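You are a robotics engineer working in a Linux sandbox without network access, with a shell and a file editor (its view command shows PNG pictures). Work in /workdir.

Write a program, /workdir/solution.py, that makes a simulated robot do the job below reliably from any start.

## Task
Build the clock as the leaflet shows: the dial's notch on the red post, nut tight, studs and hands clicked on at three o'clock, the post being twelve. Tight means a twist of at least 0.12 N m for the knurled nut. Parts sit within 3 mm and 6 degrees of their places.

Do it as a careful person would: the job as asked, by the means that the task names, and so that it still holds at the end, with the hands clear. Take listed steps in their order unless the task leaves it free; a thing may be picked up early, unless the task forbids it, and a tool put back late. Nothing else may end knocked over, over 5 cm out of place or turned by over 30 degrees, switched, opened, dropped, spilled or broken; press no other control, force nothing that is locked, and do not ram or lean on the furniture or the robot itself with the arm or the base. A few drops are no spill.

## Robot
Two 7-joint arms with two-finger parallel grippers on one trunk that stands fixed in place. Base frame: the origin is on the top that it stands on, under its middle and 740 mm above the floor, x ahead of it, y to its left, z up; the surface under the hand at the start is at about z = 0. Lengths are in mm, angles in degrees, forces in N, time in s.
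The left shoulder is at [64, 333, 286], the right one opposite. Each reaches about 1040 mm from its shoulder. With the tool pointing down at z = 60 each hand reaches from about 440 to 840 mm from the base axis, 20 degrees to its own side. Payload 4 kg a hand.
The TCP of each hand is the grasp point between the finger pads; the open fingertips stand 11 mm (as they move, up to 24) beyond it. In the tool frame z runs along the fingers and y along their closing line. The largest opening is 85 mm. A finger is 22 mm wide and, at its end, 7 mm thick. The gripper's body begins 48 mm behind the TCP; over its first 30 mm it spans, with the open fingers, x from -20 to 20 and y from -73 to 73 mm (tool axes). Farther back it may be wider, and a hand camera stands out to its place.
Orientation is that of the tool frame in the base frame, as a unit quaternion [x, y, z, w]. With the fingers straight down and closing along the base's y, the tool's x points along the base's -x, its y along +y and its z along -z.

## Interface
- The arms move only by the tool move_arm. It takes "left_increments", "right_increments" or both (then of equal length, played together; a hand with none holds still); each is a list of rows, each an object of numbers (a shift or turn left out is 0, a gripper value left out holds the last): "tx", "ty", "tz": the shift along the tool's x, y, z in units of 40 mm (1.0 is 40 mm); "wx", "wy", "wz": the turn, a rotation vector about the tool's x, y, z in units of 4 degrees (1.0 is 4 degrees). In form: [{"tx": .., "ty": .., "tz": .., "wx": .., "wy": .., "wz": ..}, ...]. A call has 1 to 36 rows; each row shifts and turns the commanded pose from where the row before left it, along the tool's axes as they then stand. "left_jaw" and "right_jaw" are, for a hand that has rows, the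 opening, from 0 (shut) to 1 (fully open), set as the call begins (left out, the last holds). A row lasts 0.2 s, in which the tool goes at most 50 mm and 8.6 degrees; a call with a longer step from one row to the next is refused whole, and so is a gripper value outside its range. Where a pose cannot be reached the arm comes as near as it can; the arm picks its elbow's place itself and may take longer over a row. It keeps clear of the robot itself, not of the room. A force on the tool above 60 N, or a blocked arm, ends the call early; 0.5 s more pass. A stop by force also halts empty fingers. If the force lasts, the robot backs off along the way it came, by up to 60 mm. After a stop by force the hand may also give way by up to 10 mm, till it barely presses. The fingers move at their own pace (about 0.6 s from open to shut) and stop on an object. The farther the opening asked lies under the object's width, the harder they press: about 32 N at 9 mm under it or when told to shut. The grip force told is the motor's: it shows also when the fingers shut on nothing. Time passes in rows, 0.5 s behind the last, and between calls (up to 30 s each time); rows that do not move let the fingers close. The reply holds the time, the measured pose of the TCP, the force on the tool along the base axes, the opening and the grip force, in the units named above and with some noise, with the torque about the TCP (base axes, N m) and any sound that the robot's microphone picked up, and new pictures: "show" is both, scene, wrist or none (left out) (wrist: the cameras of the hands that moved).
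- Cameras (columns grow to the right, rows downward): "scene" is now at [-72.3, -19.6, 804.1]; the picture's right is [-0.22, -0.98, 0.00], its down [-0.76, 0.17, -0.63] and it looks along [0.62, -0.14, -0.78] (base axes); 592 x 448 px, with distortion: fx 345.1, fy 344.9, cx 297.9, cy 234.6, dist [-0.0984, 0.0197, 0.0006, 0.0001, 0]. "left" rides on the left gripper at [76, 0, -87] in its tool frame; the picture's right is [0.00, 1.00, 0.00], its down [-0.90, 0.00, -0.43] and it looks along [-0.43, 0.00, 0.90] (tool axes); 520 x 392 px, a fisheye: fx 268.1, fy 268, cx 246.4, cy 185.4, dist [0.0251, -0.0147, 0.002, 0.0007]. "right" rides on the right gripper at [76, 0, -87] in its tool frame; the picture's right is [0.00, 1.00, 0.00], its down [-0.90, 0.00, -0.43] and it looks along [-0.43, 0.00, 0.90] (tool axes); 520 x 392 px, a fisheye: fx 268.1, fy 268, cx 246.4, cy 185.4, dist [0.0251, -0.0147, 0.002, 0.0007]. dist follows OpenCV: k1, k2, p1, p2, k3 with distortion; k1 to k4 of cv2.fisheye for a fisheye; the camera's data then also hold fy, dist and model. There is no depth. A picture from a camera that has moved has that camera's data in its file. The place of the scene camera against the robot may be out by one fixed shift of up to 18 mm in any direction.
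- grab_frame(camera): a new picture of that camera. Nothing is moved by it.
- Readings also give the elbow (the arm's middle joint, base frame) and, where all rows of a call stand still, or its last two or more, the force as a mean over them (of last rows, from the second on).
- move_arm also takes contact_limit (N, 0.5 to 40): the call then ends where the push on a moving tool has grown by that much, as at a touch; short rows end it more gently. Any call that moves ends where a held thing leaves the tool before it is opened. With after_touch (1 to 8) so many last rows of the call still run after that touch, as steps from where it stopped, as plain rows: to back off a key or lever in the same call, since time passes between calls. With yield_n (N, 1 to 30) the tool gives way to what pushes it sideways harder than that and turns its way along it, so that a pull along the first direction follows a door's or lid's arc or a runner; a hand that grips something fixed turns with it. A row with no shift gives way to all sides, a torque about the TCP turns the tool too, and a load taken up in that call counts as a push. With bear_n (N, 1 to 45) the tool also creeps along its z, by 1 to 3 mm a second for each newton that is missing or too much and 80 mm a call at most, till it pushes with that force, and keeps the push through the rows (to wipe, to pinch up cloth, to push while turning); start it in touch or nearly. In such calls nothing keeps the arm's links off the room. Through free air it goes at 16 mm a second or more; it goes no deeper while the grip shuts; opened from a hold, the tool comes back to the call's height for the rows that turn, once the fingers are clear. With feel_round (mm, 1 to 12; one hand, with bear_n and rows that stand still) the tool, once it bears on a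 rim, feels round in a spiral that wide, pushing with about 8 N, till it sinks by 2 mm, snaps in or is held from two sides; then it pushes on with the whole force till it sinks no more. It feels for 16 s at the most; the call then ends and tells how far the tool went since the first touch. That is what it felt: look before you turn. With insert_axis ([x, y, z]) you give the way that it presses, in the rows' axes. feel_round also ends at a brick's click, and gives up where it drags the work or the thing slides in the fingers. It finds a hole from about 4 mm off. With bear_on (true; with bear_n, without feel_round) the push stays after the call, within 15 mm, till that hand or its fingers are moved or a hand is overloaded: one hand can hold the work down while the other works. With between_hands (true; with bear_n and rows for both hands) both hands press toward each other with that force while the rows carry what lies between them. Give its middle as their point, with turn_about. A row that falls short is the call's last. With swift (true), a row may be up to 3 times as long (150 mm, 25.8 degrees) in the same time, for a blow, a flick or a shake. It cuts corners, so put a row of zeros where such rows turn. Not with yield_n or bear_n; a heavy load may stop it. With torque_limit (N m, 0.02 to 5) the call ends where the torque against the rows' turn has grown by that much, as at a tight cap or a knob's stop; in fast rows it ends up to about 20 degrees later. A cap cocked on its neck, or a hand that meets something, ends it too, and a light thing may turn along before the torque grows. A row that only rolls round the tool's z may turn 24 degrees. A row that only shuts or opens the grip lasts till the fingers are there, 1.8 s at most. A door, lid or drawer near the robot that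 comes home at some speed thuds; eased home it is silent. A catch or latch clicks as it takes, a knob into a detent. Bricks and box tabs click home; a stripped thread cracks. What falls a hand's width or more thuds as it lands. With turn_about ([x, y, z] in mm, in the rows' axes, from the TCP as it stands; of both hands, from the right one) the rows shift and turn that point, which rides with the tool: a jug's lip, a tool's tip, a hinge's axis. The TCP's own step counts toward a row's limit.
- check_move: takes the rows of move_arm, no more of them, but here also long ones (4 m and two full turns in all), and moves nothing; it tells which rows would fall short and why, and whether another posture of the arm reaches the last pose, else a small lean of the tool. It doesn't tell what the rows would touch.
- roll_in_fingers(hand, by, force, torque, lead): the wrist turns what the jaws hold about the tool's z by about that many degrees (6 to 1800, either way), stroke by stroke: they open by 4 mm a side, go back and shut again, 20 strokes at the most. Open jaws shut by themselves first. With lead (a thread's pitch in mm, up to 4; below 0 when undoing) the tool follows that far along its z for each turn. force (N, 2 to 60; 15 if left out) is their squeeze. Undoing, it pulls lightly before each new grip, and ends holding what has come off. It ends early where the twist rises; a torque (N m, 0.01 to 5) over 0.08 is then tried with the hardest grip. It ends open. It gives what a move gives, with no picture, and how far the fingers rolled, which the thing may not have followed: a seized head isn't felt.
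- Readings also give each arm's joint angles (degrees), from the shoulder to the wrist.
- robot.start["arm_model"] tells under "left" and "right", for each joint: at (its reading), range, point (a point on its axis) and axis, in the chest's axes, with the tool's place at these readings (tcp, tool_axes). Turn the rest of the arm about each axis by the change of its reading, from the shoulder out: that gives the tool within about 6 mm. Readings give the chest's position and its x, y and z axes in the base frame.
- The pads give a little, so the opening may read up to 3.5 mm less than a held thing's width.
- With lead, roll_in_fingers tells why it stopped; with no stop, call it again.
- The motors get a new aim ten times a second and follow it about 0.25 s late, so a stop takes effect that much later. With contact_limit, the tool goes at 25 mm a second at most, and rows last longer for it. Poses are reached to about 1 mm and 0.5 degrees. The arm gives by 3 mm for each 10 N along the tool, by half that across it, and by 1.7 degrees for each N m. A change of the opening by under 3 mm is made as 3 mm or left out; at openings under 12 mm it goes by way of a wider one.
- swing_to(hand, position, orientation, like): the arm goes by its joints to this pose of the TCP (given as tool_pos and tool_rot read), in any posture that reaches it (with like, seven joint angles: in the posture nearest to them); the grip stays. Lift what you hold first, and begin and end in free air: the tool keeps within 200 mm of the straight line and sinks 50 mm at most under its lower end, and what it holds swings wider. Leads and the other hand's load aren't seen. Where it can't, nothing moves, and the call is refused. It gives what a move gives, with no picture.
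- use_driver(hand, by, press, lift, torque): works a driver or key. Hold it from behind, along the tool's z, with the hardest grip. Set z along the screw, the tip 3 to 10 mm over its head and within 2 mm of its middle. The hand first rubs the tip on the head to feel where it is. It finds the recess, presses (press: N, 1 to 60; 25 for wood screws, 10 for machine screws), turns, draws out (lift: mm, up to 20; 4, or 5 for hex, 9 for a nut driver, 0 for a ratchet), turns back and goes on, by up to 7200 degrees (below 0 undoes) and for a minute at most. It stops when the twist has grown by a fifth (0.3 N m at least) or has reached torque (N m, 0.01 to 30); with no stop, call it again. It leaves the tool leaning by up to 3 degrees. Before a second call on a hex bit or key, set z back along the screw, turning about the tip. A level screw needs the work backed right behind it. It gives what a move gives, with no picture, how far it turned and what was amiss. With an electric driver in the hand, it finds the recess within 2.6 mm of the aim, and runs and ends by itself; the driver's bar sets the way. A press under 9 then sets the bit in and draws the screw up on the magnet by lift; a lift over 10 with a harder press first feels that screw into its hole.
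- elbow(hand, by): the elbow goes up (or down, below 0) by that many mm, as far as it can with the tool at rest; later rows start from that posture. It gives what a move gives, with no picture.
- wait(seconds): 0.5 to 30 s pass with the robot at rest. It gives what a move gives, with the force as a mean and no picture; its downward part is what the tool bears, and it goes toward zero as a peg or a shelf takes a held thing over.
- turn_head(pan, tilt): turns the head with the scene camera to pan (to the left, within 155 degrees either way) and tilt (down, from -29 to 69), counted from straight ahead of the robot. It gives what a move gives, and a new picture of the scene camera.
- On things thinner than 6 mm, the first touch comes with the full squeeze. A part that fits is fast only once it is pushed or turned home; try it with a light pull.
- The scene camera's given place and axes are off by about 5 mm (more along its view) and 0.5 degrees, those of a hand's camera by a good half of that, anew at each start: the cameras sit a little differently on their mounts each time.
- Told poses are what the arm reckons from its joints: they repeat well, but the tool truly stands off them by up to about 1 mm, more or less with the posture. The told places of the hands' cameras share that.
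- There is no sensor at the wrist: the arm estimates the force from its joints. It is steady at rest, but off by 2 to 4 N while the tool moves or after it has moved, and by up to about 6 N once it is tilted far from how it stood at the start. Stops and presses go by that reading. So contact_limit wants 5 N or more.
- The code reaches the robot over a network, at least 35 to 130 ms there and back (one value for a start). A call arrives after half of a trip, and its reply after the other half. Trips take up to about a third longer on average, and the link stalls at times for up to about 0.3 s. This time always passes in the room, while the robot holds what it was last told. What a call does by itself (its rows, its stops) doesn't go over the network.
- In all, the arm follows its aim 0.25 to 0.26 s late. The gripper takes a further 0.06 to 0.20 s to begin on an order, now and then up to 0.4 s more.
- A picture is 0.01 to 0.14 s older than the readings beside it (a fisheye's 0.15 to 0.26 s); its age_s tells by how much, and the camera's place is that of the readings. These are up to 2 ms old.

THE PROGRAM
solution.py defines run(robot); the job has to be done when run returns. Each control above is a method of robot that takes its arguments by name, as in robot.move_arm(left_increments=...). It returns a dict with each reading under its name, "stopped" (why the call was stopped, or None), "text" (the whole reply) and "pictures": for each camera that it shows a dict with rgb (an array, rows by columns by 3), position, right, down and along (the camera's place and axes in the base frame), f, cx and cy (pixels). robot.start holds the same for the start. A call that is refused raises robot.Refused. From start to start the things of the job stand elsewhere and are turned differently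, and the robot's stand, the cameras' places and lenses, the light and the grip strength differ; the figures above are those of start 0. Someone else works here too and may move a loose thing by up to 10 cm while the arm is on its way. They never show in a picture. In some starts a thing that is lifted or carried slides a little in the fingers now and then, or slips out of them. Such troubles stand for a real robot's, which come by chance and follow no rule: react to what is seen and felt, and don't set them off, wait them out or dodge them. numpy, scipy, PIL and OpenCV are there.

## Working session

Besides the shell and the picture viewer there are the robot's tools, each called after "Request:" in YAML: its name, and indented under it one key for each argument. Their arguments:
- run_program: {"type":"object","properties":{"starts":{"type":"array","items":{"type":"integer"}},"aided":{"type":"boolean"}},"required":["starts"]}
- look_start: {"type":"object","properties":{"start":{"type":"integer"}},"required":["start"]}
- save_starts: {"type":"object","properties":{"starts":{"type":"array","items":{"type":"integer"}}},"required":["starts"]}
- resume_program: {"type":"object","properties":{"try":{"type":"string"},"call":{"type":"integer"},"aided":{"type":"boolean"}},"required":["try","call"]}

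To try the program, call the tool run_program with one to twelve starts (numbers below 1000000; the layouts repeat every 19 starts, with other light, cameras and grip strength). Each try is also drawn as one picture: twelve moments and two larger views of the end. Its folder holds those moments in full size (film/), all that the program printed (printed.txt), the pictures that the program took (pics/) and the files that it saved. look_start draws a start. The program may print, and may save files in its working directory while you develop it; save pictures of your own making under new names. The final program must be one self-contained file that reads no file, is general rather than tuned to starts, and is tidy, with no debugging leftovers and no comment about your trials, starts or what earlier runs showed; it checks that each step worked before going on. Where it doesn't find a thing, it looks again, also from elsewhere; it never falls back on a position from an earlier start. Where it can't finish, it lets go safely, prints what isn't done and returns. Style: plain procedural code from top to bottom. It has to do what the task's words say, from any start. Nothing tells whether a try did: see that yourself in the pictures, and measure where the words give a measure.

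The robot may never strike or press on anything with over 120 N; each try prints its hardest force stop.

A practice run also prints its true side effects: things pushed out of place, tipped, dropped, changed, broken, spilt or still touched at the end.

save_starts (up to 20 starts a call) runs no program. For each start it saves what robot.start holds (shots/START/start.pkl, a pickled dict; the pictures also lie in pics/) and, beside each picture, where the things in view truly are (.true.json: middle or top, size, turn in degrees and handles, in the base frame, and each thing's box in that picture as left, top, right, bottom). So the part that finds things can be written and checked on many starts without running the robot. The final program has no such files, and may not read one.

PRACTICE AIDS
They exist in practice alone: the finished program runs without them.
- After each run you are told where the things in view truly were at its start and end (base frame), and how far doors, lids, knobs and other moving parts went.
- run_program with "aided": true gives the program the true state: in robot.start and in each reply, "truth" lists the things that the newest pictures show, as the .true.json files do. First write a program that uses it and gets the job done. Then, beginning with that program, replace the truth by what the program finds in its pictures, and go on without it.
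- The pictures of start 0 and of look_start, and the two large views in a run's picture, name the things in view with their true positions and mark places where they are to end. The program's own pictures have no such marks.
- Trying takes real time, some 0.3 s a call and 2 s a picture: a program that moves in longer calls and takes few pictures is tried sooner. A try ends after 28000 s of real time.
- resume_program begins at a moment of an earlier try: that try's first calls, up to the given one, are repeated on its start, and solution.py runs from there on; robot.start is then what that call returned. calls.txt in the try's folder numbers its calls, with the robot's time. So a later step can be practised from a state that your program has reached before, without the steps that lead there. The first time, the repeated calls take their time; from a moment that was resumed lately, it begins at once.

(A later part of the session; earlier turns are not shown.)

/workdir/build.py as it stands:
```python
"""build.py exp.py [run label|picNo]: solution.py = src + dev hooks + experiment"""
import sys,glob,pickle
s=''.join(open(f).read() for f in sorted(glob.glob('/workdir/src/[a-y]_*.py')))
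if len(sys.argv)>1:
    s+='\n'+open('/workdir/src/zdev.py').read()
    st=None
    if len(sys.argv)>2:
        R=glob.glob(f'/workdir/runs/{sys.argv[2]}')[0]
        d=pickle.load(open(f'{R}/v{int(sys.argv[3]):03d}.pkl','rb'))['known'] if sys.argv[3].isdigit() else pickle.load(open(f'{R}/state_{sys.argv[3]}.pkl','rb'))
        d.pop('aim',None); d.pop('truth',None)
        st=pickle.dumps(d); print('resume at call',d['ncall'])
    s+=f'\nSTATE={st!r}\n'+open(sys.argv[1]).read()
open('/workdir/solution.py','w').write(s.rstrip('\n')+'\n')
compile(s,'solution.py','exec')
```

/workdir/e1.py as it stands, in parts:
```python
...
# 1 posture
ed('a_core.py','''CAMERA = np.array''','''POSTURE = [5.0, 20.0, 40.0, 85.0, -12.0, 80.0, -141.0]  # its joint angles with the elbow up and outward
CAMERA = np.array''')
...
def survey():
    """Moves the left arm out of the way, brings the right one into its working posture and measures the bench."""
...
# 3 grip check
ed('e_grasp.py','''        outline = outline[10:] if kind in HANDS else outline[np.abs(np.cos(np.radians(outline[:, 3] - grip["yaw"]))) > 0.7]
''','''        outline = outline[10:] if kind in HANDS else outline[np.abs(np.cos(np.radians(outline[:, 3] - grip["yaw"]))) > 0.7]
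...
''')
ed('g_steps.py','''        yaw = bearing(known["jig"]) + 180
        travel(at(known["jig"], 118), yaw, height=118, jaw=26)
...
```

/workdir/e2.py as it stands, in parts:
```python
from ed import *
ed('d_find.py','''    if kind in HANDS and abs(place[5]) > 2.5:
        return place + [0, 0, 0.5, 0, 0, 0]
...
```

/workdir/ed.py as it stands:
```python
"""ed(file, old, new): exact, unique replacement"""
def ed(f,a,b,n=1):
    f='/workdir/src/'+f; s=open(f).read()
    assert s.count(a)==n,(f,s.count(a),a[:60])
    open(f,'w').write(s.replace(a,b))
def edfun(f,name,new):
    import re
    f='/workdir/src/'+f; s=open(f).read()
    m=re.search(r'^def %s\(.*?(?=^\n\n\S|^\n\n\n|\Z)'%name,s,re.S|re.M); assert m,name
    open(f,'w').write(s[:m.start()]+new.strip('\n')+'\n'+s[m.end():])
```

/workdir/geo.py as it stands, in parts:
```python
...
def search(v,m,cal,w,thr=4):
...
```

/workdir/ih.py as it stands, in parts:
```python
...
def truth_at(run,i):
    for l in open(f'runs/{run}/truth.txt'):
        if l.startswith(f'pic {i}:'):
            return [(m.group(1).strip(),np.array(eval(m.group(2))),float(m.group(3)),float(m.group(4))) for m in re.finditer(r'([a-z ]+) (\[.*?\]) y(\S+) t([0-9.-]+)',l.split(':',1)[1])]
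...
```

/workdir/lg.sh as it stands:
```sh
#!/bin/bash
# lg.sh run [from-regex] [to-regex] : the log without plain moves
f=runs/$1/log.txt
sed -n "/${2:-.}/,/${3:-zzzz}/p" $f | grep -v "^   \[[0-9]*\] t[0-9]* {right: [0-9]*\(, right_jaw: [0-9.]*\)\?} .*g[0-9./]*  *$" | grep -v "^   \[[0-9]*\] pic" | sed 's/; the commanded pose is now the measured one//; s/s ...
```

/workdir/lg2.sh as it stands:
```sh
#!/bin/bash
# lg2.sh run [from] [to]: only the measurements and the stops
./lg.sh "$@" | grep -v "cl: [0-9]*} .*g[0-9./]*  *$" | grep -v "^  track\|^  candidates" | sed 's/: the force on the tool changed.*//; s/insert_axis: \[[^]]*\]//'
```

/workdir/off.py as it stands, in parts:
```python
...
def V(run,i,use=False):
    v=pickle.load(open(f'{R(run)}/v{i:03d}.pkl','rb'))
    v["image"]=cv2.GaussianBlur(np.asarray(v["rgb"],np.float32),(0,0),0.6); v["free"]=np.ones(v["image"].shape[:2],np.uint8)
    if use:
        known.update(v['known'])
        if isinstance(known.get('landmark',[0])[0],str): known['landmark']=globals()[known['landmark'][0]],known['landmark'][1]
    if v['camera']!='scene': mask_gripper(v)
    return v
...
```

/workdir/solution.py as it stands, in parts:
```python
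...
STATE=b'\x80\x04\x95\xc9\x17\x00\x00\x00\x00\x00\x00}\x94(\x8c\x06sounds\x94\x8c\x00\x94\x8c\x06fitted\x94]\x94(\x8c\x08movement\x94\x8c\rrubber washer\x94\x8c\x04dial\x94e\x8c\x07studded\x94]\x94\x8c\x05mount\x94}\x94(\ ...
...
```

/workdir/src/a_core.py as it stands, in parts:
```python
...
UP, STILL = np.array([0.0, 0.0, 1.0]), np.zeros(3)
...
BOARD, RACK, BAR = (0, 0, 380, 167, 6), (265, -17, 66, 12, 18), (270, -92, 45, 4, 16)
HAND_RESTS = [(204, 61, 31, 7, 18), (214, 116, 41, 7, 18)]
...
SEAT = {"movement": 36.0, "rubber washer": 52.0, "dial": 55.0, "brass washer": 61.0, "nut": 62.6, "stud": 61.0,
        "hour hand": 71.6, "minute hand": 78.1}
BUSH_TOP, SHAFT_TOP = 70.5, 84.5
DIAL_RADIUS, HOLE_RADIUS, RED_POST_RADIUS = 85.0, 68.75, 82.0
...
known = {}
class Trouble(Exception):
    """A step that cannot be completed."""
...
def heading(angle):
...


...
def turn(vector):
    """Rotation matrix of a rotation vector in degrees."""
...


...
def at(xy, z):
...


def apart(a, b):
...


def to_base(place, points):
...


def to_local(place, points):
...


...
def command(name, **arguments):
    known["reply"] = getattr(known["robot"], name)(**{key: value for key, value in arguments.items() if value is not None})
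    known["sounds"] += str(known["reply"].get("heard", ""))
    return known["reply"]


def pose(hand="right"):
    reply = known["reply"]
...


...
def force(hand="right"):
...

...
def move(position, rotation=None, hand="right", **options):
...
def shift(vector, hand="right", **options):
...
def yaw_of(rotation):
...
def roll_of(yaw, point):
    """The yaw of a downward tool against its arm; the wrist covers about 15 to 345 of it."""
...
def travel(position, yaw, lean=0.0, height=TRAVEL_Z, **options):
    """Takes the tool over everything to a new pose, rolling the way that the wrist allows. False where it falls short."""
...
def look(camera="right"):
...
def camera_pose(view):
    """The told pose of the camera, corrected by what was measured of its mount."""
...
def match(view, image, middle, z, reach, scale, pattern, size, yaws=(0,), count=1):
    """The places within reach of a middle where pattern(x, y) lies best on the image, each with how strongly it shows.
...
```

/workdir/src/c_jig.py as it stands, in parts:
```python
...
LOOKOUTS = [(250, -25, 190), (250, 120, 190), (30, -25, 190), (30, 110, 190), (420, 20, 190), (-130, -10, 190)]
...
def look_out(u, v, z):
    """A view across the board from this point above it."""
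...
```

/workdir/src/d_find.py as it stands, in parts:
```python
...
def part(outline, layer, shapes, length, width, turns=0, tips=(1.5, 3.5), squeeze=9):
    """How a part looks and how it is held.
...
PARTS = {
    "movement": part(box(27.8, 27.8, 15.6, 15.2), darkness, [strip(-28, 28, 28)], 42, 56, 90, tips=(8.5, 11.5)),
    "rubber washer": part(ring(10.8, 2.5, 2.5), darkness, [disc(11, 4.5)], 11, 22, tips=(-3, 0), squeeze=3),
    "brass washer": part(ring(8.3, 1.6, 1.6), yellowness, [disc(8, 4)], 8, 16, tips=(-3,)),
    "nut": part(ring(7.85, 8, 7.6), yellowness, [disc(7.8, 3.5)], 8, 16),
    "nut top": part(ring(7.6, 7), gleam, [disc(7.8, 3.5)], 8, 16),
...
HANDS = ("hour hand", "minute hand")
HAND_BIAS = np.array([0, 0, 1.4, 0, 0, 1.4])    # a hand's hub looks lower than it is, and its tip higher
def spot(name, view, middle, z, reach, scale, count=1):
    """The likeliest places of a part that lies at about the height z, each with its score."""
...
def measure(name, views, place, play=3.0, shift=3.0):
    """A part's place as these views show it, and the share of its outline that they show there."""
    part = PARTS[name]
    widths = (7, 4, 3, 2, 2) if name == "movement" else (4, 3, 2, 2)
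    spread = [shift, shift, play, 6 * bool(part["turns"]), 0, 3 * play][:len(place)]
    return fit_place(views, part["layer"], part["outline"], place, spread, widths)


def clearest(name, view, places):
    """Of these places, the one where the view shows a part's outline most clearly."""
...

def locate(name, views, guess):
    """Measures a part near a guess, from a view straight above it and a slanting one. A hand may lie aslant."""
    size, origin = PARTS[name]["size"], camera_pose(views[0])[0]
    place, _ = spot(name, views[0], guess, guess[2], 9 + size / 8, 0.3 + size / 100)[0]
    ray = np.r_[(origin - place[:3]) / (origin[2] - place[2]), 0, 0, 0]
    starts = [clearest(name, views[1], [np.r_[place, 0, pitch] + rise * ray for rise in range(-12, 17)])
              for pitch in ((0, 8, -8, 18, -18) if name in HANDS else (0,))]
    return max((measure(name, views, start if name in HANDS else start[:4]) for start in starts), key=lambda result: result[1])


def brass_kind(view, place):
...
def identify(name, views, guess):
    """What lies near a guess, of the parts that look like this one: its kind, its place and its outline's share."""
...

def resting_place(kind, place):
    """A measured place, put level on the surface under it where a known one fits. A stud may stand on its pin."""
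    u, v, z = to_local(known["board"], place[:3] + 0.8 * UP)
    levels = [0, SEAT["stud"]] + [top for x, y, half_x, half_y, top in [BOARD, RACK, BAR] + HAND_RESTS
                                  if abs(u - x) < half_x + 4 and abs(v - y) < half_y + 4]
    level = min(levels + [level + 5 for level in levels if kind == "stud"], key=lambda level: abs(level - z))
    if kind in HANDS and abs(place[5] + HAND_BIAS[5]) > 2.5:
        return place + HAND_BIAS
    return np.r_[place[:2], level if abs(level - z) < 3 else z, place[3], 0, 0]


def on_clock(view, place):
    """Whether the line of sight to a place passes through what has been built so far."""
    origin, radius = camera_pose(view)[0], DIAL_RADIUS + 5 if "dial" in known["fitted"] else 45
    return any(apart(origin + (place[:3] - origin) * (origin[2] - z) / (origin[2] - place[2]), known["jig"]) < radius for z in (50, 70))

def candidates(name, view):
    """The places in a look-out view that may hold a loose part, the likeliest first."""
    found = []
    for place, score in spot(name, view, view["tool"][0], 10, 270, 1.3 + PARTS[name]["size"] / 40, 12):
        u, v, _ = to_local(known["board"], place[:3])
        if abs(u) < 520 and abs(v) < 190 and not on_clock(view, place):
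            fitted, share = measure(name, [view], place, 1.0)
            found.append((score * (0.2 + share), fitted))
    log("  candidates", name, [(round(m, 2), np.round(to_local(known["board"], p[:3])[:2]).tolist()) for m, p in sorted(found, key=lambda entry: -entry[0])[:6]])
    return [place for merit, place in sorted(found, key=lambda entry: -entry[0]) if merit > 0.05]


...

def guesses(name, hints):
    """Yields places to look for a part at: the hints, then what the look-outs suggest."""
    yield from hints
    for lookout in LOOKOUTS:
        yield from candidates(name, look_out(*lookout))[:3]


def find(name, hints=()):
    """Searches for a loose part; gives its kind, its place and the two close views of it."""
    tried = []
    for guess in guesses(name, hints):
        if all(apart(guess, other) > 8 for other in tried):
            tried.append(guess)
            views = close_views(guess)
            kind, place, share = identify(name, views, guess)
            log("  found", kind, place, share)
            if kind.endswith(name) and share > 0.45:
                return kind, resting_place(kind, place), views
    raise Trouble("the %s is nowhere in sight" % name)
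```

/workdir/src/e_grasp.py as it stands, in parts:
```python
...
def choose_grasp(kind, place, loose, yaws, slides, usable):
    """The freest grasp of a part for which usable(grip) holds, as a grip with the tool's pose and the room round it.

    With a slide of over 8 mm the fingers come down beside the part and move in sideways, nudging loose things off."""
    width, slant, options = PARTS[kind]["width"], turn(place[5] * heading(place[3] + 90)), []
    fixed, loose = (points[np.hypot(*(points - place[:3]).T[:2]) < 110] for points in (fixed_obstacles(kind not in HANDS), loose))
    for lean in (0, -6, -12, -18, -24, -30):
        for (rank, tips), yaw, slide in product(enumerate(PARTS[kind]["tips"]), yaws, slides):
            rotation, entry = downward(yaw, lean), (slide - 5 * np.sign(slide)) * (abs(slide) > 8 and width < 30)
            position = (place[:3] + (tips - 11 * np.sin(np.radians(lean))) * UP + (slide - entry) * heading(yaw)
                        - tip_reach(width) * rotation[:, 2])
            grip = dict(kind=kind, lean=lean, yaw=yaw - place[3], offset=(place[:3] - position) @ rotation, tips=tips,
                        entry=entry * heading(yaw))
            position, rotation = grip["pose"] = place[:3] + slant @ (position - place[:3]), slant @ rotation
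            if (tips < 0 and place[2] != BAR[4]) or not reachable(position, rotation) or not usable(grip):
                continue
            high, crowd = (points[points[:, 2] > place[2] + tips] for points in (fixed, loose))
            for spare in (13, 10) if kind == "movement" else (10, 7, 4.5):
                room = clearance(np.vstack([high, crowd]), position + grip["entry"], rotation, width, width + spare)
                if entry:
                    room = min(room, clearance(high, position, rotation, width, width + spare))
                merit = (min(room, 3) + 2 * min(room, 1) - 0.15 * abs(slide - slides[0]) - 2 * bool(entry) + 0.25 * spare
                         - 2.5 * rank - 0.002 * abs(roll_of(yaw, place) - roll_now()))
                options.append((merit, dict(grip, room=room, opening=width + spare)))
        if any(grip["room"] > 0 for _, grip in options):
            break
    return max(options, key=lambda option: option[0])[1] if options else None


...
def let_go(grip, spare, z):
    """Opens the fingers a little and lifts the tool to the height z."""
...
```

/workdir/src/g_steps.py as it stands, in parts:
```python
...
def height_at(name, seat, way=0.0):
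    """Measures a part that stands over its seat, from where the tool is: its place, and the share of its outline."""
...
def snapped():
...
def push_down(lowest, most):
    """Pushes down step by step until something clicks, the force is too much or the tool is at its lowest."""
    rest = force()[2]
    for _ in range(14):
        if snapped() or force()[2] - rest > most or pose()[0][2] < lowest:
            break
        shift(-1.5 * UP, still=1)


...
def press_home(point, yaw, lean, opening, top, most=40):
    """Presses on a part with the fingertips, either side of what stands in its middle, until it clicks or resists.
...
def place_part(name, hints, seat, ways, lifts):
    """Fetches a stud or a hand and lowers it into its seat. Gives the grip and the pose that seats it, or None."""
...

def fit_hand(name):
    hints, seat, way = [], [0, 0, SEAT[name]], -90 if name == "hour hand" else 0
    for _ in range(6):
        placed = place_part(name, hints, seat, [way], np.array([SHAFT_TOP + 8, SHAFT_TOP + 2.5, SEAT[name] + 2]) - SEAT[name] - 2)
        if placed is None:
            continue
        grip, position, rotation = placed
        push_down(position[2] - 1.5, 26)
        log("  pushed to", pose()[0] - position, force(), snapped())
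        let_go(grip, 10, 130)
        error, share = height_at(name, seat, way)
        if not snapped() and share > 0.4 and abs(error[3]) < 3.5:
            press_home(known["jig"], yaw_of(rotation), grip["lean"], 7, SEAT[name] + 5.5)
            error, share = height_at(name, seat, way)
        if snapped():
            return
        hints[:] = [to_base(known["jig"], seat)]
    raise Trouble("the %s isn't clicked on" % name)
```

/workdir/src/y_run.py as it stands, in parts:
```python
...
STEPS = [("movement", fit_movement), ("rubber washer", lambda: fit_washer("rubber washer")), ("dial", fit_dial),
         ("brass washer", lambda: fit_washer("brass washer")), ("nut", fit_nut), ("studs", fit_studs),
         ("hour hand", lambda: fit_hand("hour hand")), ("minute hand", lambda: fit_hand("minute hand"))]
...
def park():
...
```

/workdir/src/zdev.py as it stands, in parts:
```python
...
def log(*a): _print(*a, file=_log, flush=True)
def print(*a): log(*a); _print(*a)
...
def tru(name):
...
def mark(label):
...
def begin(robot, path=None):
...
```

```bash
cd /workdir && cat > e3.py <<'EOF'
from ed import *
ed('a_core.py','''    known["sounds"] += str(known["reply"].get("heard", ""))
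''','''    known["sounds"] += str(known["reply"].get("heard", ""))
    if "left the tool" in str(known["reply"]["stopped"]):
        known["lost at"] = pose()[0]
''')
ed('d_find.py','''    spread = [shift, shift, play, 6 * bool(part["turns"]), 0, 3 * play][:len(place)]''',
'''    spread = [shift, shift, play, 6 * bool(part["turns"]), 3 * play * (name == "movement"), 3 * play][:len(place)]''')
edfun('d_find.py','locate','''
def locate(name, views, guess):
    """Measures a part near a guess, from a view straight above it and a slanting one. The larger parts may lie aslant."""
    size, origin = PARTS[name]["size"], camera_pose(views[0])[0]
    place, _ = spot(name, views[0], guess, guess[2], 9 + size / 8, 0.3 + size / 100)[0]
    ray = np.r_[(origin - place[:3]) / (origin[2] - place[2]), 0, 0, 0]
    starts = [clearest(name, views[1], [np.r_[place, 0, pitch] + rise * ray for rise in range(-12, 17)])
              for pitch in ((0, 8, -8, 18, -18) if name in HANDS else (0,))]
    return max((measure(name, views, start if size > 30 else start[:4]) for start in starts), key=lambda result: result[1])
''')
edfun('d_find.py','resting_place','''
def resting_place(kind, place):
    """A measured place, put level on the surface under it where a known one fits. A stud may stand on its pin."""
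    place = np.r_[place, 0, 0][:6] + HAND_BIAS * (kind in HANDS)
    if np.hypot(*place[4:]) > 2.5:
        return place
    u, v, z = to_local(known["board"], place[:3] + 0.8 * UP * (kind not in HANDS))
    levels = [0] + [top for x, y, half_x, half_y, top in [BOARD, RACK, BAR] + HAND_RESTS
                    if abs(u - x) < half_x + 4 and abs(v - y) < half_y + 4]
    if apart(place, known["jig"]) < 125:
        levels += JIG_LEVELS
    level = min(levels + [level + 5 for level in levels if kind == "stud"], key=lambda level: abs(level - z))
    return np.r_[place[:2], level if abs(level - z) < 3 else z, place[3], 0, 0]
''')
ed('a_core.py','''BUSH_TOP, SHAFT_TOP''','''JIG_LEVELS = [14.0, 36.0, 43.0, 52.0, 61.0]     # its plate, its nest, its rim, the movement's top and the dial's
BUSH_TOP, SHAFT_TOP''')
edfun('d_find.py','candidates','''
def built_in(name, place):
    """Whether what looks like this part at this place belongs to the clock already."""
    seats = [STILL] + [HOLE_RADIUS * heading(way) for way in known["studded"]]
    return PARTS[name]["layer"] is yellowness and place[2] > 45 and any(apart(place, to_base(known["jig"], seat)) < 9 for seat in seats)


def candidates(name, view):
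    """The places in a look-out view that may hold a loose part, on the board or on the clock, the likeliest first."""
    scale = 1.3 + PARTS[name]["size"] / 40
    peaks = [(place, score) for place, score in spot(name, view, view["tool"][0], 10, 270, scale, 12)
             if np.all(np.abs(to_local(known["board"], place[:3])[:2]) < [520, 190]) and not on_clock(view, place)]
    if apart(view["tool"][0], known["jig"]) < 130:
        z, reach = (61, DIAL_RADIUS) if "dial" in known["fitted"] else (48 if known["fitted"] else 40, 50)
        peaks += [(place, score) for place, score in spot(name, view, known["jig"], z, reach, scale, 8) if not built_in(name, place)]
    fits = [(score, *measure(name, [view], place, 1.0)) for place, score in peaks]
    found = sorted(((score * (0.2 + share), place) for score, place, share in fits), key=lambda entry: -entry[0])
    log("  candidates", name, [(round(m, 2), np.round(to_local(known["board"], p[:3])).tolist()) for m, p in found[:6]])
    return [place for merit, place in found if merit > 0.05]
''')
edfun('d_find.py','guesses','''
def guesses(name, hints):
    """Yields places to look for a part at: round where it left the fingers, the hints, then what the look-outs suggest."""
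    if "lost at" in known:
        lost = known.pop("lost at")
        found = candidates(name, look_out(*to_local(known["board"], at(lost, 190))))
        yield from sorted([place for place in found if apart(place, lost) < 120][:3], key=lambda place: apart(place, lost))
    yield from hints
    for lookout in LOOKOUTS + [to_local(known["board"], at(known["jig"], 190))]:
        yield from candidates(name, look_out(*lookout))[:3]
''')
ed('d_find.py','''if kind.endswith(name) and share > 0.45:''','''if kind.endswith(name) and share > 0.45 and not (name == "stud" and built_in(name, place)):''')
ed('e_grasp.py','''turn(place[5] * heading(place[3] + 90)), []''','''turn(turn(UP * place[3]) @ [*place[4:], 0]), []''')
EOF
python e3.py && cat > h2.py <<'EOF'
from ih import *
for run in sys.argv[1:]:
    L=open(f'runs/{run}/log.txt').read().split('\n'); pics=[]
    for l in L:
        m=re.search(r"pic (\d+) right \['close_views'",l)
        if m: pics.append(int(m.group(1)))
        m=re.match(r"  found (movement) \[(.*)\] (\S+)",l)
        if m and float(m.group(3))>0.3:
            name='movement'; g=np.array(m.group(2).split(),float)
            vs=[V(run,i,True) for i in pics[-2:]]
            t0=time.time(); kind,p,sh=identify(name,vs,g[:4]); dt=time.time()-t0
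            T=[t for t in truth_at(run,pics[-1]) if t[0]=='clock movement']
            print(run,kind,p,round(sh,2),'old',g[2],m.group(3)[:4],'true',T[0][1:] if T else None,round(dt,1))
EOF
python h2.py $(ls runs | grep "^023\|^021\|^025")
```

```text
021_start0 movement [ 528.22 -118.02    5.72   48.92   -0.1    -2.98] 1.0 old 5.16 0.98 true (array([ 527., -117.,   30.]), -41.0, 0.0) 0.1
021_start1 movement [367.69 -83.58   5.28  28.18  -1.42  -0.13] 0.92 old 5.25 0.82 true (array([368., -83.,  30.]), -152.0, 0.0) 0.1
021_start12 movement [ 661.1  -200.21    5.82   16.86    0.06    0.25] 0.81 old 5.84 0.81 true (array([ 661., -199.,   30.]), -163.0, 0.0) 0.1
021_start18 movement [ 392.6  -191.04    6.64   43.73    0.08    0.33] 0.96 old 6.68 0.96 true (array([ 395., -189.,   30.]), 134.0, 0.0) 0.1
021_start4 movement [ 679.58 -309.48    6.15   42.54   -0.14    1.42] 1.0 old 6.34 1.0 true (array([ 680., -309.,   30.]), 43.0, 0.0) 0.1
021_start7 movement [ 422.81 -214.73    5.72   49.88   -0.59   -0.77] 1.0 old 5.61 1.0 true (array([ 423., -214.,   30.]), 50.0, 0.0) 0.1
023_start40 movement [ 660.37 -218.62    6.08   44.51    0.1     0.54] 1.0 old 6.15 1.0 true (array([ 660., -219.,   30.]), 134.0, 0.0) 0.1
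023_start42 movement [ 679.22 -310.24    6.05   42.69    0.08    1.95] 0.97 old 6.36 0.99 true (array([ 680., -309.,   30.]), 43.0, 0.0) 0.1
023_start43 movement [ 717.93 -251.08    6.26   32.49   -0.21   -0.62] 0.88 old 6.13 0.88 true (array([ 719., -251.,   30.]), 122.0, 0.0) 0.1
023_start44 movement [ 621.35 -163.87    6.31    9.51   -2.25   -0.51] 0.98 old 6.34 0.89 true (array([ 621., -163.,   30.]), -171.0, 0.0) 0.1
023_start46 movement [ 392.95 -257.21    5.3     7.44   -0.14   -0.22] 0.79 old 5.28 0.79 true (array([ 393., -257.,   30.]), 7.0, 0.0) 0.1
023_start47 movement [ 704.97 -233.95    5.69   75.35    0.68   -0.11] 0.92 old 5.7 0.92 true (array([ 705., -234.,   30.]), -15.0, 0.0) 0.1
023_start48 movement [337.06 -87.46   5.57  32.64  -0.55   2.64] 0.83 old 5.87 0.76 true (array([336., -86.,  30.]), 33.0, 0.0) 0.1
023_start49 movement [ 789.53 -311.31    5.07   85.61    2.24   -1.59] 1.0 old 5.24 0.99 true (array([ 790., -312.,   30.]), 176.0, 0.0) 0.1
023_start51 movement [ 543.41 -199.57    6.23   48.95   -0.12   -0.67] 0.93 old 6.13 0.94 true (array([ 543., -199.,   30.]), 139.0, 0.0) 0.1
023_start52 movement [ 377.4  -270.04    5.8    79.72   -0.11   -0.05] 1.0 old 5.79 1.0 true (array([ 377., -269.,   30.]), 80.0, 0.0) 0.1
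023_start53 movement [ 598.79 -149.82    5.83   25.65    0.14   -0.27] 1.0 old 5.78 1.0 true (array([ 600., -150.,   30.]), 116.0, 0.0) 0.1
023_start54 movement [ 628.48 -285.05    4.8    55.34   -0.17    1.03] 0.84 old 5.34 0.5 true (array([ 629., -284.,   30.]), -125.0, 0.0) 0.1
023_start54 movement [ 577.61 -324.51    5.64   58.37    0.04    1.38] 0.94 old 5.85 0.92 true (array([ 579., -324.,   30.]), -122.0, 0.0) 0.1
025_start47 movement [ 704.96 -234.27    6.04   75.49    1.03    2.5 ] 0.85 old 6.24 0.84 true (array([ 705., -234.,   30.]), -15.0, 0.0) 0.1
025_start48 movement [337.14 -87.07   5.25  32.57  -0.24   0.77] 1.0 old 5.37 0.99 true (array([336., -86.,  30.]), 33.0, 0.0) 0.1
025_start49 movement [ 790.36 -311.53    6.55   85.62    2.56    1.56] 1.0 old 6.74 0.94 true (array([ 790., -312.,   30.]), 176.0, 0.0) 0.1
025_start49 movement [ 725.74 -290.73    6.15   58.24   -0.41   -0.06] 0.94 old 6.14 0.94 true (array([ 726., -291.,   30.]), -121.0, 0.0) 0.1
025_start53 movement [ 599.07 -150.52    5.67   25.58   -0.29   -0.71] 1.0 old 5.56 1.0 true (array([ 600., -150.,   30.]), 116.0, 0.0) 0.1
```

```bash
cd /workdir && python - <<'EOF'
from ed import *
ed('d_find.py','if np.hypot(*place[4:]) > 2.5:','if np.hypot(*place[4:]) > (2.5 if kind in HANDS else 4.5):')
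EOF
./lg2.sh 023_start54 "mark survey" "mark movement"; ./lg2.sh 023_start54 "mark studs" "mark hour"; grep -c "left the tool" runs/0{18,19,2}*/log.txt | grep -v ":0"
```

```text
== mark survey call 15
  found movement [ 624.43 -282.01    5.34   55.43] 0.5
  grasp {'lean': 0, 'yaw': 180.0, 'offset': [0.0, 0.0, 28.2], 'tips': 8.5, 'entry': [-0.0, -0.0, 0.0], 'room': 33.1, 'opening': 69} -124.5694643406791
  last look [-2.58 -4.13  0.    2.54] 0.17307692307692307
  found movement [ 630.53 -268.26   -3.37   25.59] 0.057692307692307696
  found movement [ 577.75 -324.33    5.85   58.33] 0.9230769230769231
  grasp {'lean': 0, 'yaw': 180.0, 'offset': [0.0, 0.0, 28.2], 'tips': 8.5, 'entry': [-0.0, -0.0, 0.0], 'room': 4.8, 'opening': 69} -121.66804572090244
  last look [ 0.33 -0.08  0.    0.02] 0.9423076923076923
  in hand movement [-1.55  0.  ] 0.8823529411764706 true -1.394102239916328
  movement at [0.05 0.15 0.3 ]
  movement seat [-0.33 -0.13 33.66  0.01] 0.9017857142857143 [ -0.16  -0.32   0.   134.92] 0.475
== mark movement call 54
== mark studs call 321
  found hour hand [ 486.62 -361.12   17.31  135.33] 0.9333333333333333
  grasp {'lean': 0, 'yaw': 0.0, 'offset': [0.0, 0.0, 25.5], 'tips': 1.2, 'entry': [-0.0, 0.0, 0.0], 'room': 50.0, 'opening': 22} -224.67079590404396
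  last look [ 0.2   0.25  0.   -0.23] 0.8
  in hand hour hand [0.38 0.43] 0.6 true 13.998909354847493
   [341] t614 {right: 6, cl: 5} p[649.8, -468.6, 103.7] e[0.6 0.3 4.3] F[0.5, 0.9, 1.9] g12.0/25.3 STOP6
  lowered to [ 0.9  -0.25  6.1 ]
   [342] t618 {right: 4, bear_n: 9, feel_round: 2.5, } p[648.7, -467.2, 98.4] e[-1.1  1.4 -5.3] F[0.6, 0.7, 2.2] g12.0/25.1 STOP4: it sank and bears again, or is 
  felt to [-0.2   1.15  0.8 ]
  pushed to [ 1.1   0.25 -1.6 ] [-6.5  2.1 21.2] False
  height hour hand [ 0.11  0.3   0.76 -1.49] 0.7777777777777778
  pressed to [ 1.37 -0.14  0.63] [-9.1  3.3 30.5] False
  height hour hand [-0.17 -0.07  0.7  -1.61] 0.8
  found hour hand [ 648.03 -468.84   71.46  133.89] 0.7555555555555555
  grasp {'lean': 0, 'yaw': 0.0, 'offset': [0.0, 0.0, 25.5], 'tips': 1.2, 'entry': [-0.0, 0.0, 0.0], 'room': 3.8, 'opening': 22} -226.1070490835251
  last look [ 0.31  0.02  0.   -0.23] 0.8
  in hand hour hand [-0.03  0.96] 0.6 true 13.563542229405938
  lowered to [0.24 0.5  1.37]
  pushed to [ 1.64 -0.2  -2.23] [-3.   3.1 21.4] False
  height hour hand [-0.05 -0.01  0.21 -1.14] 0.8222222222222222
   [423] t705 {right: 2} p[648.5, -469.2, 100.8] e[ 0.2  0.5 13.4] F[-6.3, 3.1, 21.1] g6.8/1.6  {'heard': 'snap'}
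  pressed to [ 0.09  0.43 -0.57] [-6.3  3.1 21.1] True
  height hour hand [ 0.08  0.15 -0.88 -1.26] 0.7777777777777778
== mark hour_hand call 426
runs/021_start4/log.txt:1
runs/023_start42/log.txt:1
runs/023_start47/log.txt:1
runs/023_start49/log.txt:1
runs/023_start51/log.txt:1
runs/024_start47/log.txt:1
runs/025_start49/log.txt:2
runs/026_start47/log.txt:2
```

```bash
cd /workdir && for r in $(ls runs | grep "^023\|^021"); do if grep -q "mark studs" runs/$r/log.txt; then echo "$r: $(sed -n '/mark studs/,$p' runs/$r/log.txt | grep "pushed to\|pressed to\|mark" | cut -c3-60 | tr '\n' '|' | sed 's/  */ /g')"; fi; done; sed -n '/\[343\]/,/\[380\]/p' runs/023_start54/log.txt | cut -c1-130;  grep "left the tool" runs/023_start4[29]/log.txt | cut -c1-150
```

```text
021_start0:  mark studs call 283|pushed to [ 0.39 0.07 -0.3 ] [-8.3 -0.2 23.9] True| mark hour_hand call 314|pushed to [ 0.52 3.18 -0.5 ] [-5.4 -1.2 14.4] True| mark minute_hand call 342|
021_start1:  mark studs call 417|pushed to [ 0.47 0.12 -1.4 ] [-11.6 -0.8 31.5] False|pressed to [ 1.3 -0.05 0.73] [-11.4 -0.4 33.3] True| mark hour_hand call 473|pushed to [ 0.38 -0.31 0.2 ] [-7.3 -0.3 18. ] True| mark minute_hand call 502|
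021_start12:  mark studs call 434|pushed to [ 1.55 1.17 -1.9 ] [-5.8 0.1 16.1] False|pressed to [ 0.7 0.66 -0.17] [-7.4 1.2 20. ] True| mark hour_hand call 480|pushed to [ 1.28 2.87 -0.9 ] [-5.2 0.2 13.9] True| mark minute_hand call 509|
021_start18:  mark studs call 317|pushed to [ 3.09 -0.85 -3.8 ] [-8.2 0.3 18.7] True| mark hour_hand call 351|pushed to [ 1.58 1.31 -0.7 ] [0.2 0.1 0.6] True| mark minute_hand call 373|
021_start7:  mark studs call 345|pushed to [ 0.21 1.68 -2.1 ] [-5.1 -0.9 16.3] False|pressed to [ 1.07 -0.16 -0.37] [-8.7 3.2 22.2] True| mark hour_hand call 394|pushed to [ 0.77 0.2 -0.7 ] [-5.3 3.4 17.7] True| mark minute_hand call 425|
023_start40:  mark studs call 343|pushed to [ 0.28 -0.25 -1.4 ] [-8.3 -3.3 20. ] True| mark hour_hand call 377|pushed to [-0.11 0.2 -0.3 ] [-5.3 -2.1 16.6] True| mark minute_hand call 408|
023_start42:  mark studs call 421|pushed to [ 1.24 -0.45 -2.1 ] [-3. -1.8 16. ] False|pressed to [ 0.49 1.02 -0.77] [-6.9 -1. 25.3] True| mark hour_hand call 471|pushed to [ 0.77 0.73 -2.2 ] [-1.7 2.3 15.3] False|pressed to [ 0.48 -0.41 -0.47] [-2.8 -0.7 14.8] True| mark minute_hand call 517|
023_start43:  mark studs call 467|pushed to [ 0.8 -2.37 -1.6 ] [-4.6 0.1 17.2] False|pressed to [1.12 0.21 0.33] [-5.7 -1.1 21.2] True| mark hour_hand call 530|pushed to [ 2.03 -3.13 -1.2 ] [-5.6 1.1 17.8] True| mark minute_hand call 562|
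023_start44:  mark studs call 357|pushed to [-0.6 -0.37 0.7 ] [-6.6 2.4 22.8] True| mark hour_hand call 391|pushed to [-0.6 0.3 -0.3] [-10. 2.1 18.9] True| mark minute_hand call 423|
023_start46:  mark studs call 319|pushed to [ 1.07 -0.85 -2.6 ] [-6.6 0.8 21.3] False|pressed to [ 0.88 0.23 -0.37] [-7.1 2.1 21. ] True| mark hour_hand call 372|pushed to [ 0.24 0.02 -0.3 ] [-7.5 1.9 16.4] True| mark minute_hand call 404|
023_start51:  mark studs call 295|pushed to [ 0.86 -0.88 -1. ] [-5.3 -0.5 21.1] True| mark hour_hand call 329|pushed to [ 0.93 0.71 -2.2 ] [-0.5 0.2 13. ] False|
023_start52:  mark studs call 306|pushed to [ 0.71 -0.39 -0.71] [-6.5 2. 21.9] True| mark hour_hand call 342|pushed to [-0.04 -0.07 -0.2 ] [-6. 2.1 19.5] True| mark minute_hand call 375|
023_start54:  mark studs call 321|pushed to [ 1.1 0.25 -1.6 ] [-6.5 2.1 21.2] False|pressed to [ 1.37 -0.14 0.63] [-9.1 3.3 30.5] False|pushed to [ 1.64 -0.2 -2.23] [-3. 3.1 21.4] False|pressed to [ 0.09 0.43 -0.57] [-6.3 3.1 21.1] True| mark hour_hand call 426|pushed to [ 1.12 0.15 -0.1 ] [-4.9 1.3 17.7] True| mark minute_hand call 458|
   [343] t619 {right: 2} p[648.9, -467.3, 98.4] e[ 0.2 -0.1  1.5] F[0.0, 0.3, 4.5] g12.0/25.6  
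   [344] t620 {right: 2} p[649.0, -467.4, 98.4] e[ 0.3 -0.2  3. ] F[-0.5, 0.5, 6.0] g12.0/25.3  
   [345] t621 {right: 2} p[649.0, -467.4, 98.3] e[ 0.3 -0.2  4.4] F[-1.8, 0.7, 9.0] g12.0/25.0  
   [346] t622 {right: 2} p[649.1, -467.5, 98.3] e[ 0.4 -0.3  5.9] F[-2.4, 0.9, 10.4] g12.0/25.2  
   [347] t623 {right: 2} p[649.2, -467.6, 98.3] e[ 0.5 -0.4  7.4] F[-3.1, 1.0, 12.0] g12.0/25.2  
   [348] t624 {right: 2} p[649.5, -467.4, 98.4] e[ 0.8 -0.2  9. ] F[-4.4, 2.0, 14.4] g12.0/25.5  
   [349] t624 {right: 2} p[649.5, -467.4, 98.4] e[ 0.8 -0.2 10.5] F[-4.2, 1.4, 15.7] g12.0/25.2  
   [350] t626 {right: 2} p[649.5, -467.4, 98.3] e[ 0.8 -0.2 11.9] F[-5.4, 1.8, 18.6] g12.0/25.3  
   [351] t626 {right: 2} p[649.6, -467.4, 98.3] e[ 0.9 -0.2 13.4] F[-6.2, 2.0, 20.1] g12.0/25.0  
   [352] t627 {right: 2} p[649.8, -467.8, 97.1] e[ 1.1 -0.6 13.7] F[-7.0, 2.3, 21.5] g12.0/25.2  
   [353] t628 {right: 2} p[650.0, -468.1, 96.0] e[ 1.3 -0.9 14.1] F[-6.5, 2.1, 21.2] g12.0/25.4  
  pushed to [ 1.1   0.25 -1.6 ] [-6.5  2.1 21.2] False
   [354] t630 {right: 3, right_jaw: 0.26} p[649.8, -468.0, 95.6] e[ 1.1 -0.8 13.7] F[1.1, 1.2, 0.6] g22.0/0.0  
   [355] t633 {right: 9} p[649.0, -467.3, 130.3] e[ 0.3 -0.1  0.3] F[0.6, 0.7, -1.9] g22.0/0.2  
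   [356] pic 83 right ['height_at', 'fit_hand']
  track [ 0.37 -0.26  0.   -0.02] 0.8932038834951457
  height hour hand [ 0.11  0.3   0.76 -1.49] 0.7777777777777778
   [357] t634 {right: 4, right_jaw: 0.08} p[648.6, -468.2, 123.1] e[-0.4  0.2 -0.3] F[0.4, 1.4, 0.2] g8.0/0.1  
   [358] t635 {right: 1} p[649.5, -469.0, 123.7] e[ 0.5 -0.6  0.3] F[0.9, 1.0, 0.4] g8.0/0.1  
   [359] t636 {right: 2, cl: 6} p[649.0, -468.2, 120.5] e[ 0.3 -0.3  0.4] F[0.0, 1.0, -0.8] g8.0/0.1  
   [360] t638 {right: 8, cl: 6} p[649.1, -468.4, 102.1] e[ 0.4 -0.4  1. ] F[0.0, 1.0, 2.7] g7.6/0.0  
   [361] t639 {right: 2} p[649.1, -468.4, 102.0] e[ 0.4 -0.4  2.4] F[-0.5, 1.1, 4.5] g7.6/0.1  
   [362] t640 {right: 2} p[649.3, -468.3, 101.9] e[ 0.6 -0.3  3.8] F[-1.5, 1.4, 7.3] g8.0/0.2  
   [363] t642 {right: 2} p[650.1, -468.3, 102.3] e[ 1.4 -0.3  5.7] F[-0.8, 1.0, 7.5] g3.2/12.4  
   [364] t643 {right: 2} p[650.0, -468.3, 102.3] e[ 1.3 -0.3  7.2] F[-0.4, 1.2, 9.7] g3.2/11.6  
   [365] t644 {right: 2} p[650.0, -468.3, 102.3] e[ 1.3 -0.3  8.7] F[-1.0, 1.4, 11.2] g3.2/11.6  
   [366] t644 {right: 2} p[650.0, -468.3, 102.2] e[ 1.3 -0.3 10.1] F[-2.1, 1.7, 14.0] g3.2/11.7  
   [367] t646 {right: 2} p[650.1, -468.3, 102.2] e[ 1.4 -0.3 11.6] F[-2.9, 1.9, 15.5] g3.2/11.7  
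   [368] t646 {right: 2} p[650.1, -468.3, 102.2] e[ 1.4 -0.3 13.1] F[-4.0, 2.2, 18.5] g3.2/11.8  
   [369] t647 {right: 2} p[650.1, -468.3, 102.2] e[ 1.4 -0.3 14.6] F[-4.7, 2.3, 19.9] g3.2/11.9  
   [370] t648 {right: 2} p[650.2, -468.4, 102.1] e[ 1.5 -0.4 16. ] F[-6.0, 2.7, 22.9] g3.2/12.3  
   [371] t649 {right: 2} p[650.2, -468.4, 102.1] e[ 1.5 -0.4 17.5] F[-6.6, 2.8, 24.5] g3.2/11.5  
   [372] t650 {right: 2} p[650.3, -468.4, 102.1] e[ 1.6 -0.4 19. ] F[-7.8, 3.1, 27.4] g3.2/11.9  
   [373] t651 {right: 2} p[650.3, -468.4, 102.0] e[ 1.6 -0.4 20.4] F[-8.4, 3.3, 29.0] g3.2/12.4  
   [374] t652 {right: 2} p[650.4, -468.5, 102.0] e[ 1.7 -0.5 21.9] F[-9.1, 3.3, 30.5] g3.2/11.8  
  pressed to [ 1.37 -0.14  0.63] [-9.1  3.3 30.5] False
   [375] t654 {right: 6} p[649.4, -468.6, 126.9] e[ 0.4 -0.2  0.5] F[0.0, 1.1, -3.1] g3.2/12.6  
   [376] t656 {right: 3, right_jaw: 0.31} p[649.4, -468.6, 126.7] e[ 0.4 -0.2  0.3] F[0.2, 1.4, -0.9] g26.0/0.0  
   [377] pic 84 right ['height_at', 'fit_hand']
  track [-0.65 -0.59  0.    0.57] 0.8686868686868687
  height hour hand [-0.17 -0.07  0.7  -1.61] 0.8
   [378] t658 {right: 4, right_jaw: 1.0} p[593.7, -416.7, 142.0] e[0.6 0.1 0.4] F[1.0, 1.7, -0.2] g85.2/0.0  
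   [379] pic 85 right ['close_views', 'find']
   [380] t659 {right: 4} p[647.6, -469.7, 141.4] e[-0.8 -0.7 -0.2] F[0.8, 1.2, 0.4] g85.2/0.0  
runs/023_start42/log.txt:   [54] t75 {right: 3, right_jaw: 0.22} p[556.1, -214.5, 38.2] e[ 0.1 -0.1 -0.1] F[2.5, -1.6, 0.5] g19.7/2.6 stopped in row 3
runs/023_start49/log.txt:   [62] t88 {right: 4, cl: 5} p[667.5, -409.6, 101.7] e[ 0.2  0.4 -0.1] F[-0.1, -0.7, 1.2] g16.8/0.0 stopped in row 4 (right 
```

```bash
cd /workdir && cat > e4.py <<'EOF'
from ed import *
ed('g_steps.py','shift(-1.5 * UP, still=1)','shift(-2.5 * UP, still=1)')
edfun('g_steps.py','fit_hand','''
def fit_hand(name):
    hints, seat, way = [], [0, 0, SEAT[name]], -90 if name == "hour hand" else 0
    for _ in range(6):
        placed = place_part(name, hints, seat, [way], np.array([SHAFT_TOP + 8, SHAFT_TOP + 2.5, SEAT[name] + 2]) - SEAT[name] - 2)
        if placed is None:
            continue
        grip, position, rotation = placed
        push_down(position[2] - 1.5, 26)
        log("  pushed to", pose()[0] - position, force(), snapped())
        let_go(grip, 10, 130)
        error, share = height_at(name, seat, way)
        across = min(known["jig"][3] + way + np.array([90, -90]), key=lambda yaw: abs(roll_of(yaw, known["jig"]) - 180))
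        for _ in range(2):
            if not snapped() and share > 0.4 and abs(error[3]) < 3.5 and error[2] < 4:
                press_home(known["jig"], across, 0, 14, SEAT[name] + 5.5)
                error, share = height_at(name, seat, way)
        if snapped():
            return
        hints[:] = [to_base(known["jig"], seat)]
    raise Trouble("the %s isn't clicked on" % name)
''')
EOF
python e4.py; cat > drop.py <<'EOF'
_bo=bring_over
RNG=np.random.RandomState()
DROPS={}
def bring_over(grip, seat, ways):
    if DROPS.get(grip['kind']):
        lo,hi=DROPS[grip['kind']].pop(0)
        r=RNG.uniform(lo,hi); d=heading(known['board'][3]+RNG.uniform(-25,15))
        p=at(known['jig'],125)+r*d
        travel(p+45*d, yaw_of(pose()[1]), grip['lean'])
        move(p-15*d,step=16,jaw=PARTS[grip['kind']]['width']+10); known['lost at']=pose()[0]
        look(); T=tru({'movement':'clock movement','nut':'knurled nut','stud':'hour stud'}.get(grip['kind'],grip['kind']))
        T=min(T,key=lambda t:apart(t['centre'],p)) if T else None
        log('DROP',grip['kind'],round(r),T and (np.round(to_local(known['jig'],T['centre'])),T['centre'],T['tilt']))
        return None
    return _bo(grip, seat, ways)
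def run(robot):
    begin(robot,STATE)
    RNG.seed(int(abs(robot.start['right_tool_pos'][0]*10)))
    DROPS.update({k:list(v) for k,v in PLAN.items()})
    import traceback
    try:
        if STATE is None: survey(); mark('survey')
        for name, step in STEPS[:LAST]:
            if name in known['fitted']: continue
            step(); known["fitted"].append(name); mark(name.replace(' ','_'))
        print('all done')
    except Trouble as trouble:
        print("Stopped:", trouble, known['fitted'])
    except Exception:
        print(traceback.format_exc()[-900:])
    park()
EOF
cat drop.py > x3.py; cat >> x3.py <<'EOF'
LAST=8
PLAN={'movement':[(130,200)],'rubber washer':[(130,200)],'nut':[(130,200),(25,70)],'stud':[(25,70)],'hour hand':[(130,200)],'minute hand':[(130,200)]}
EOF
python build.py x3.py
```

```text
(no output)
```

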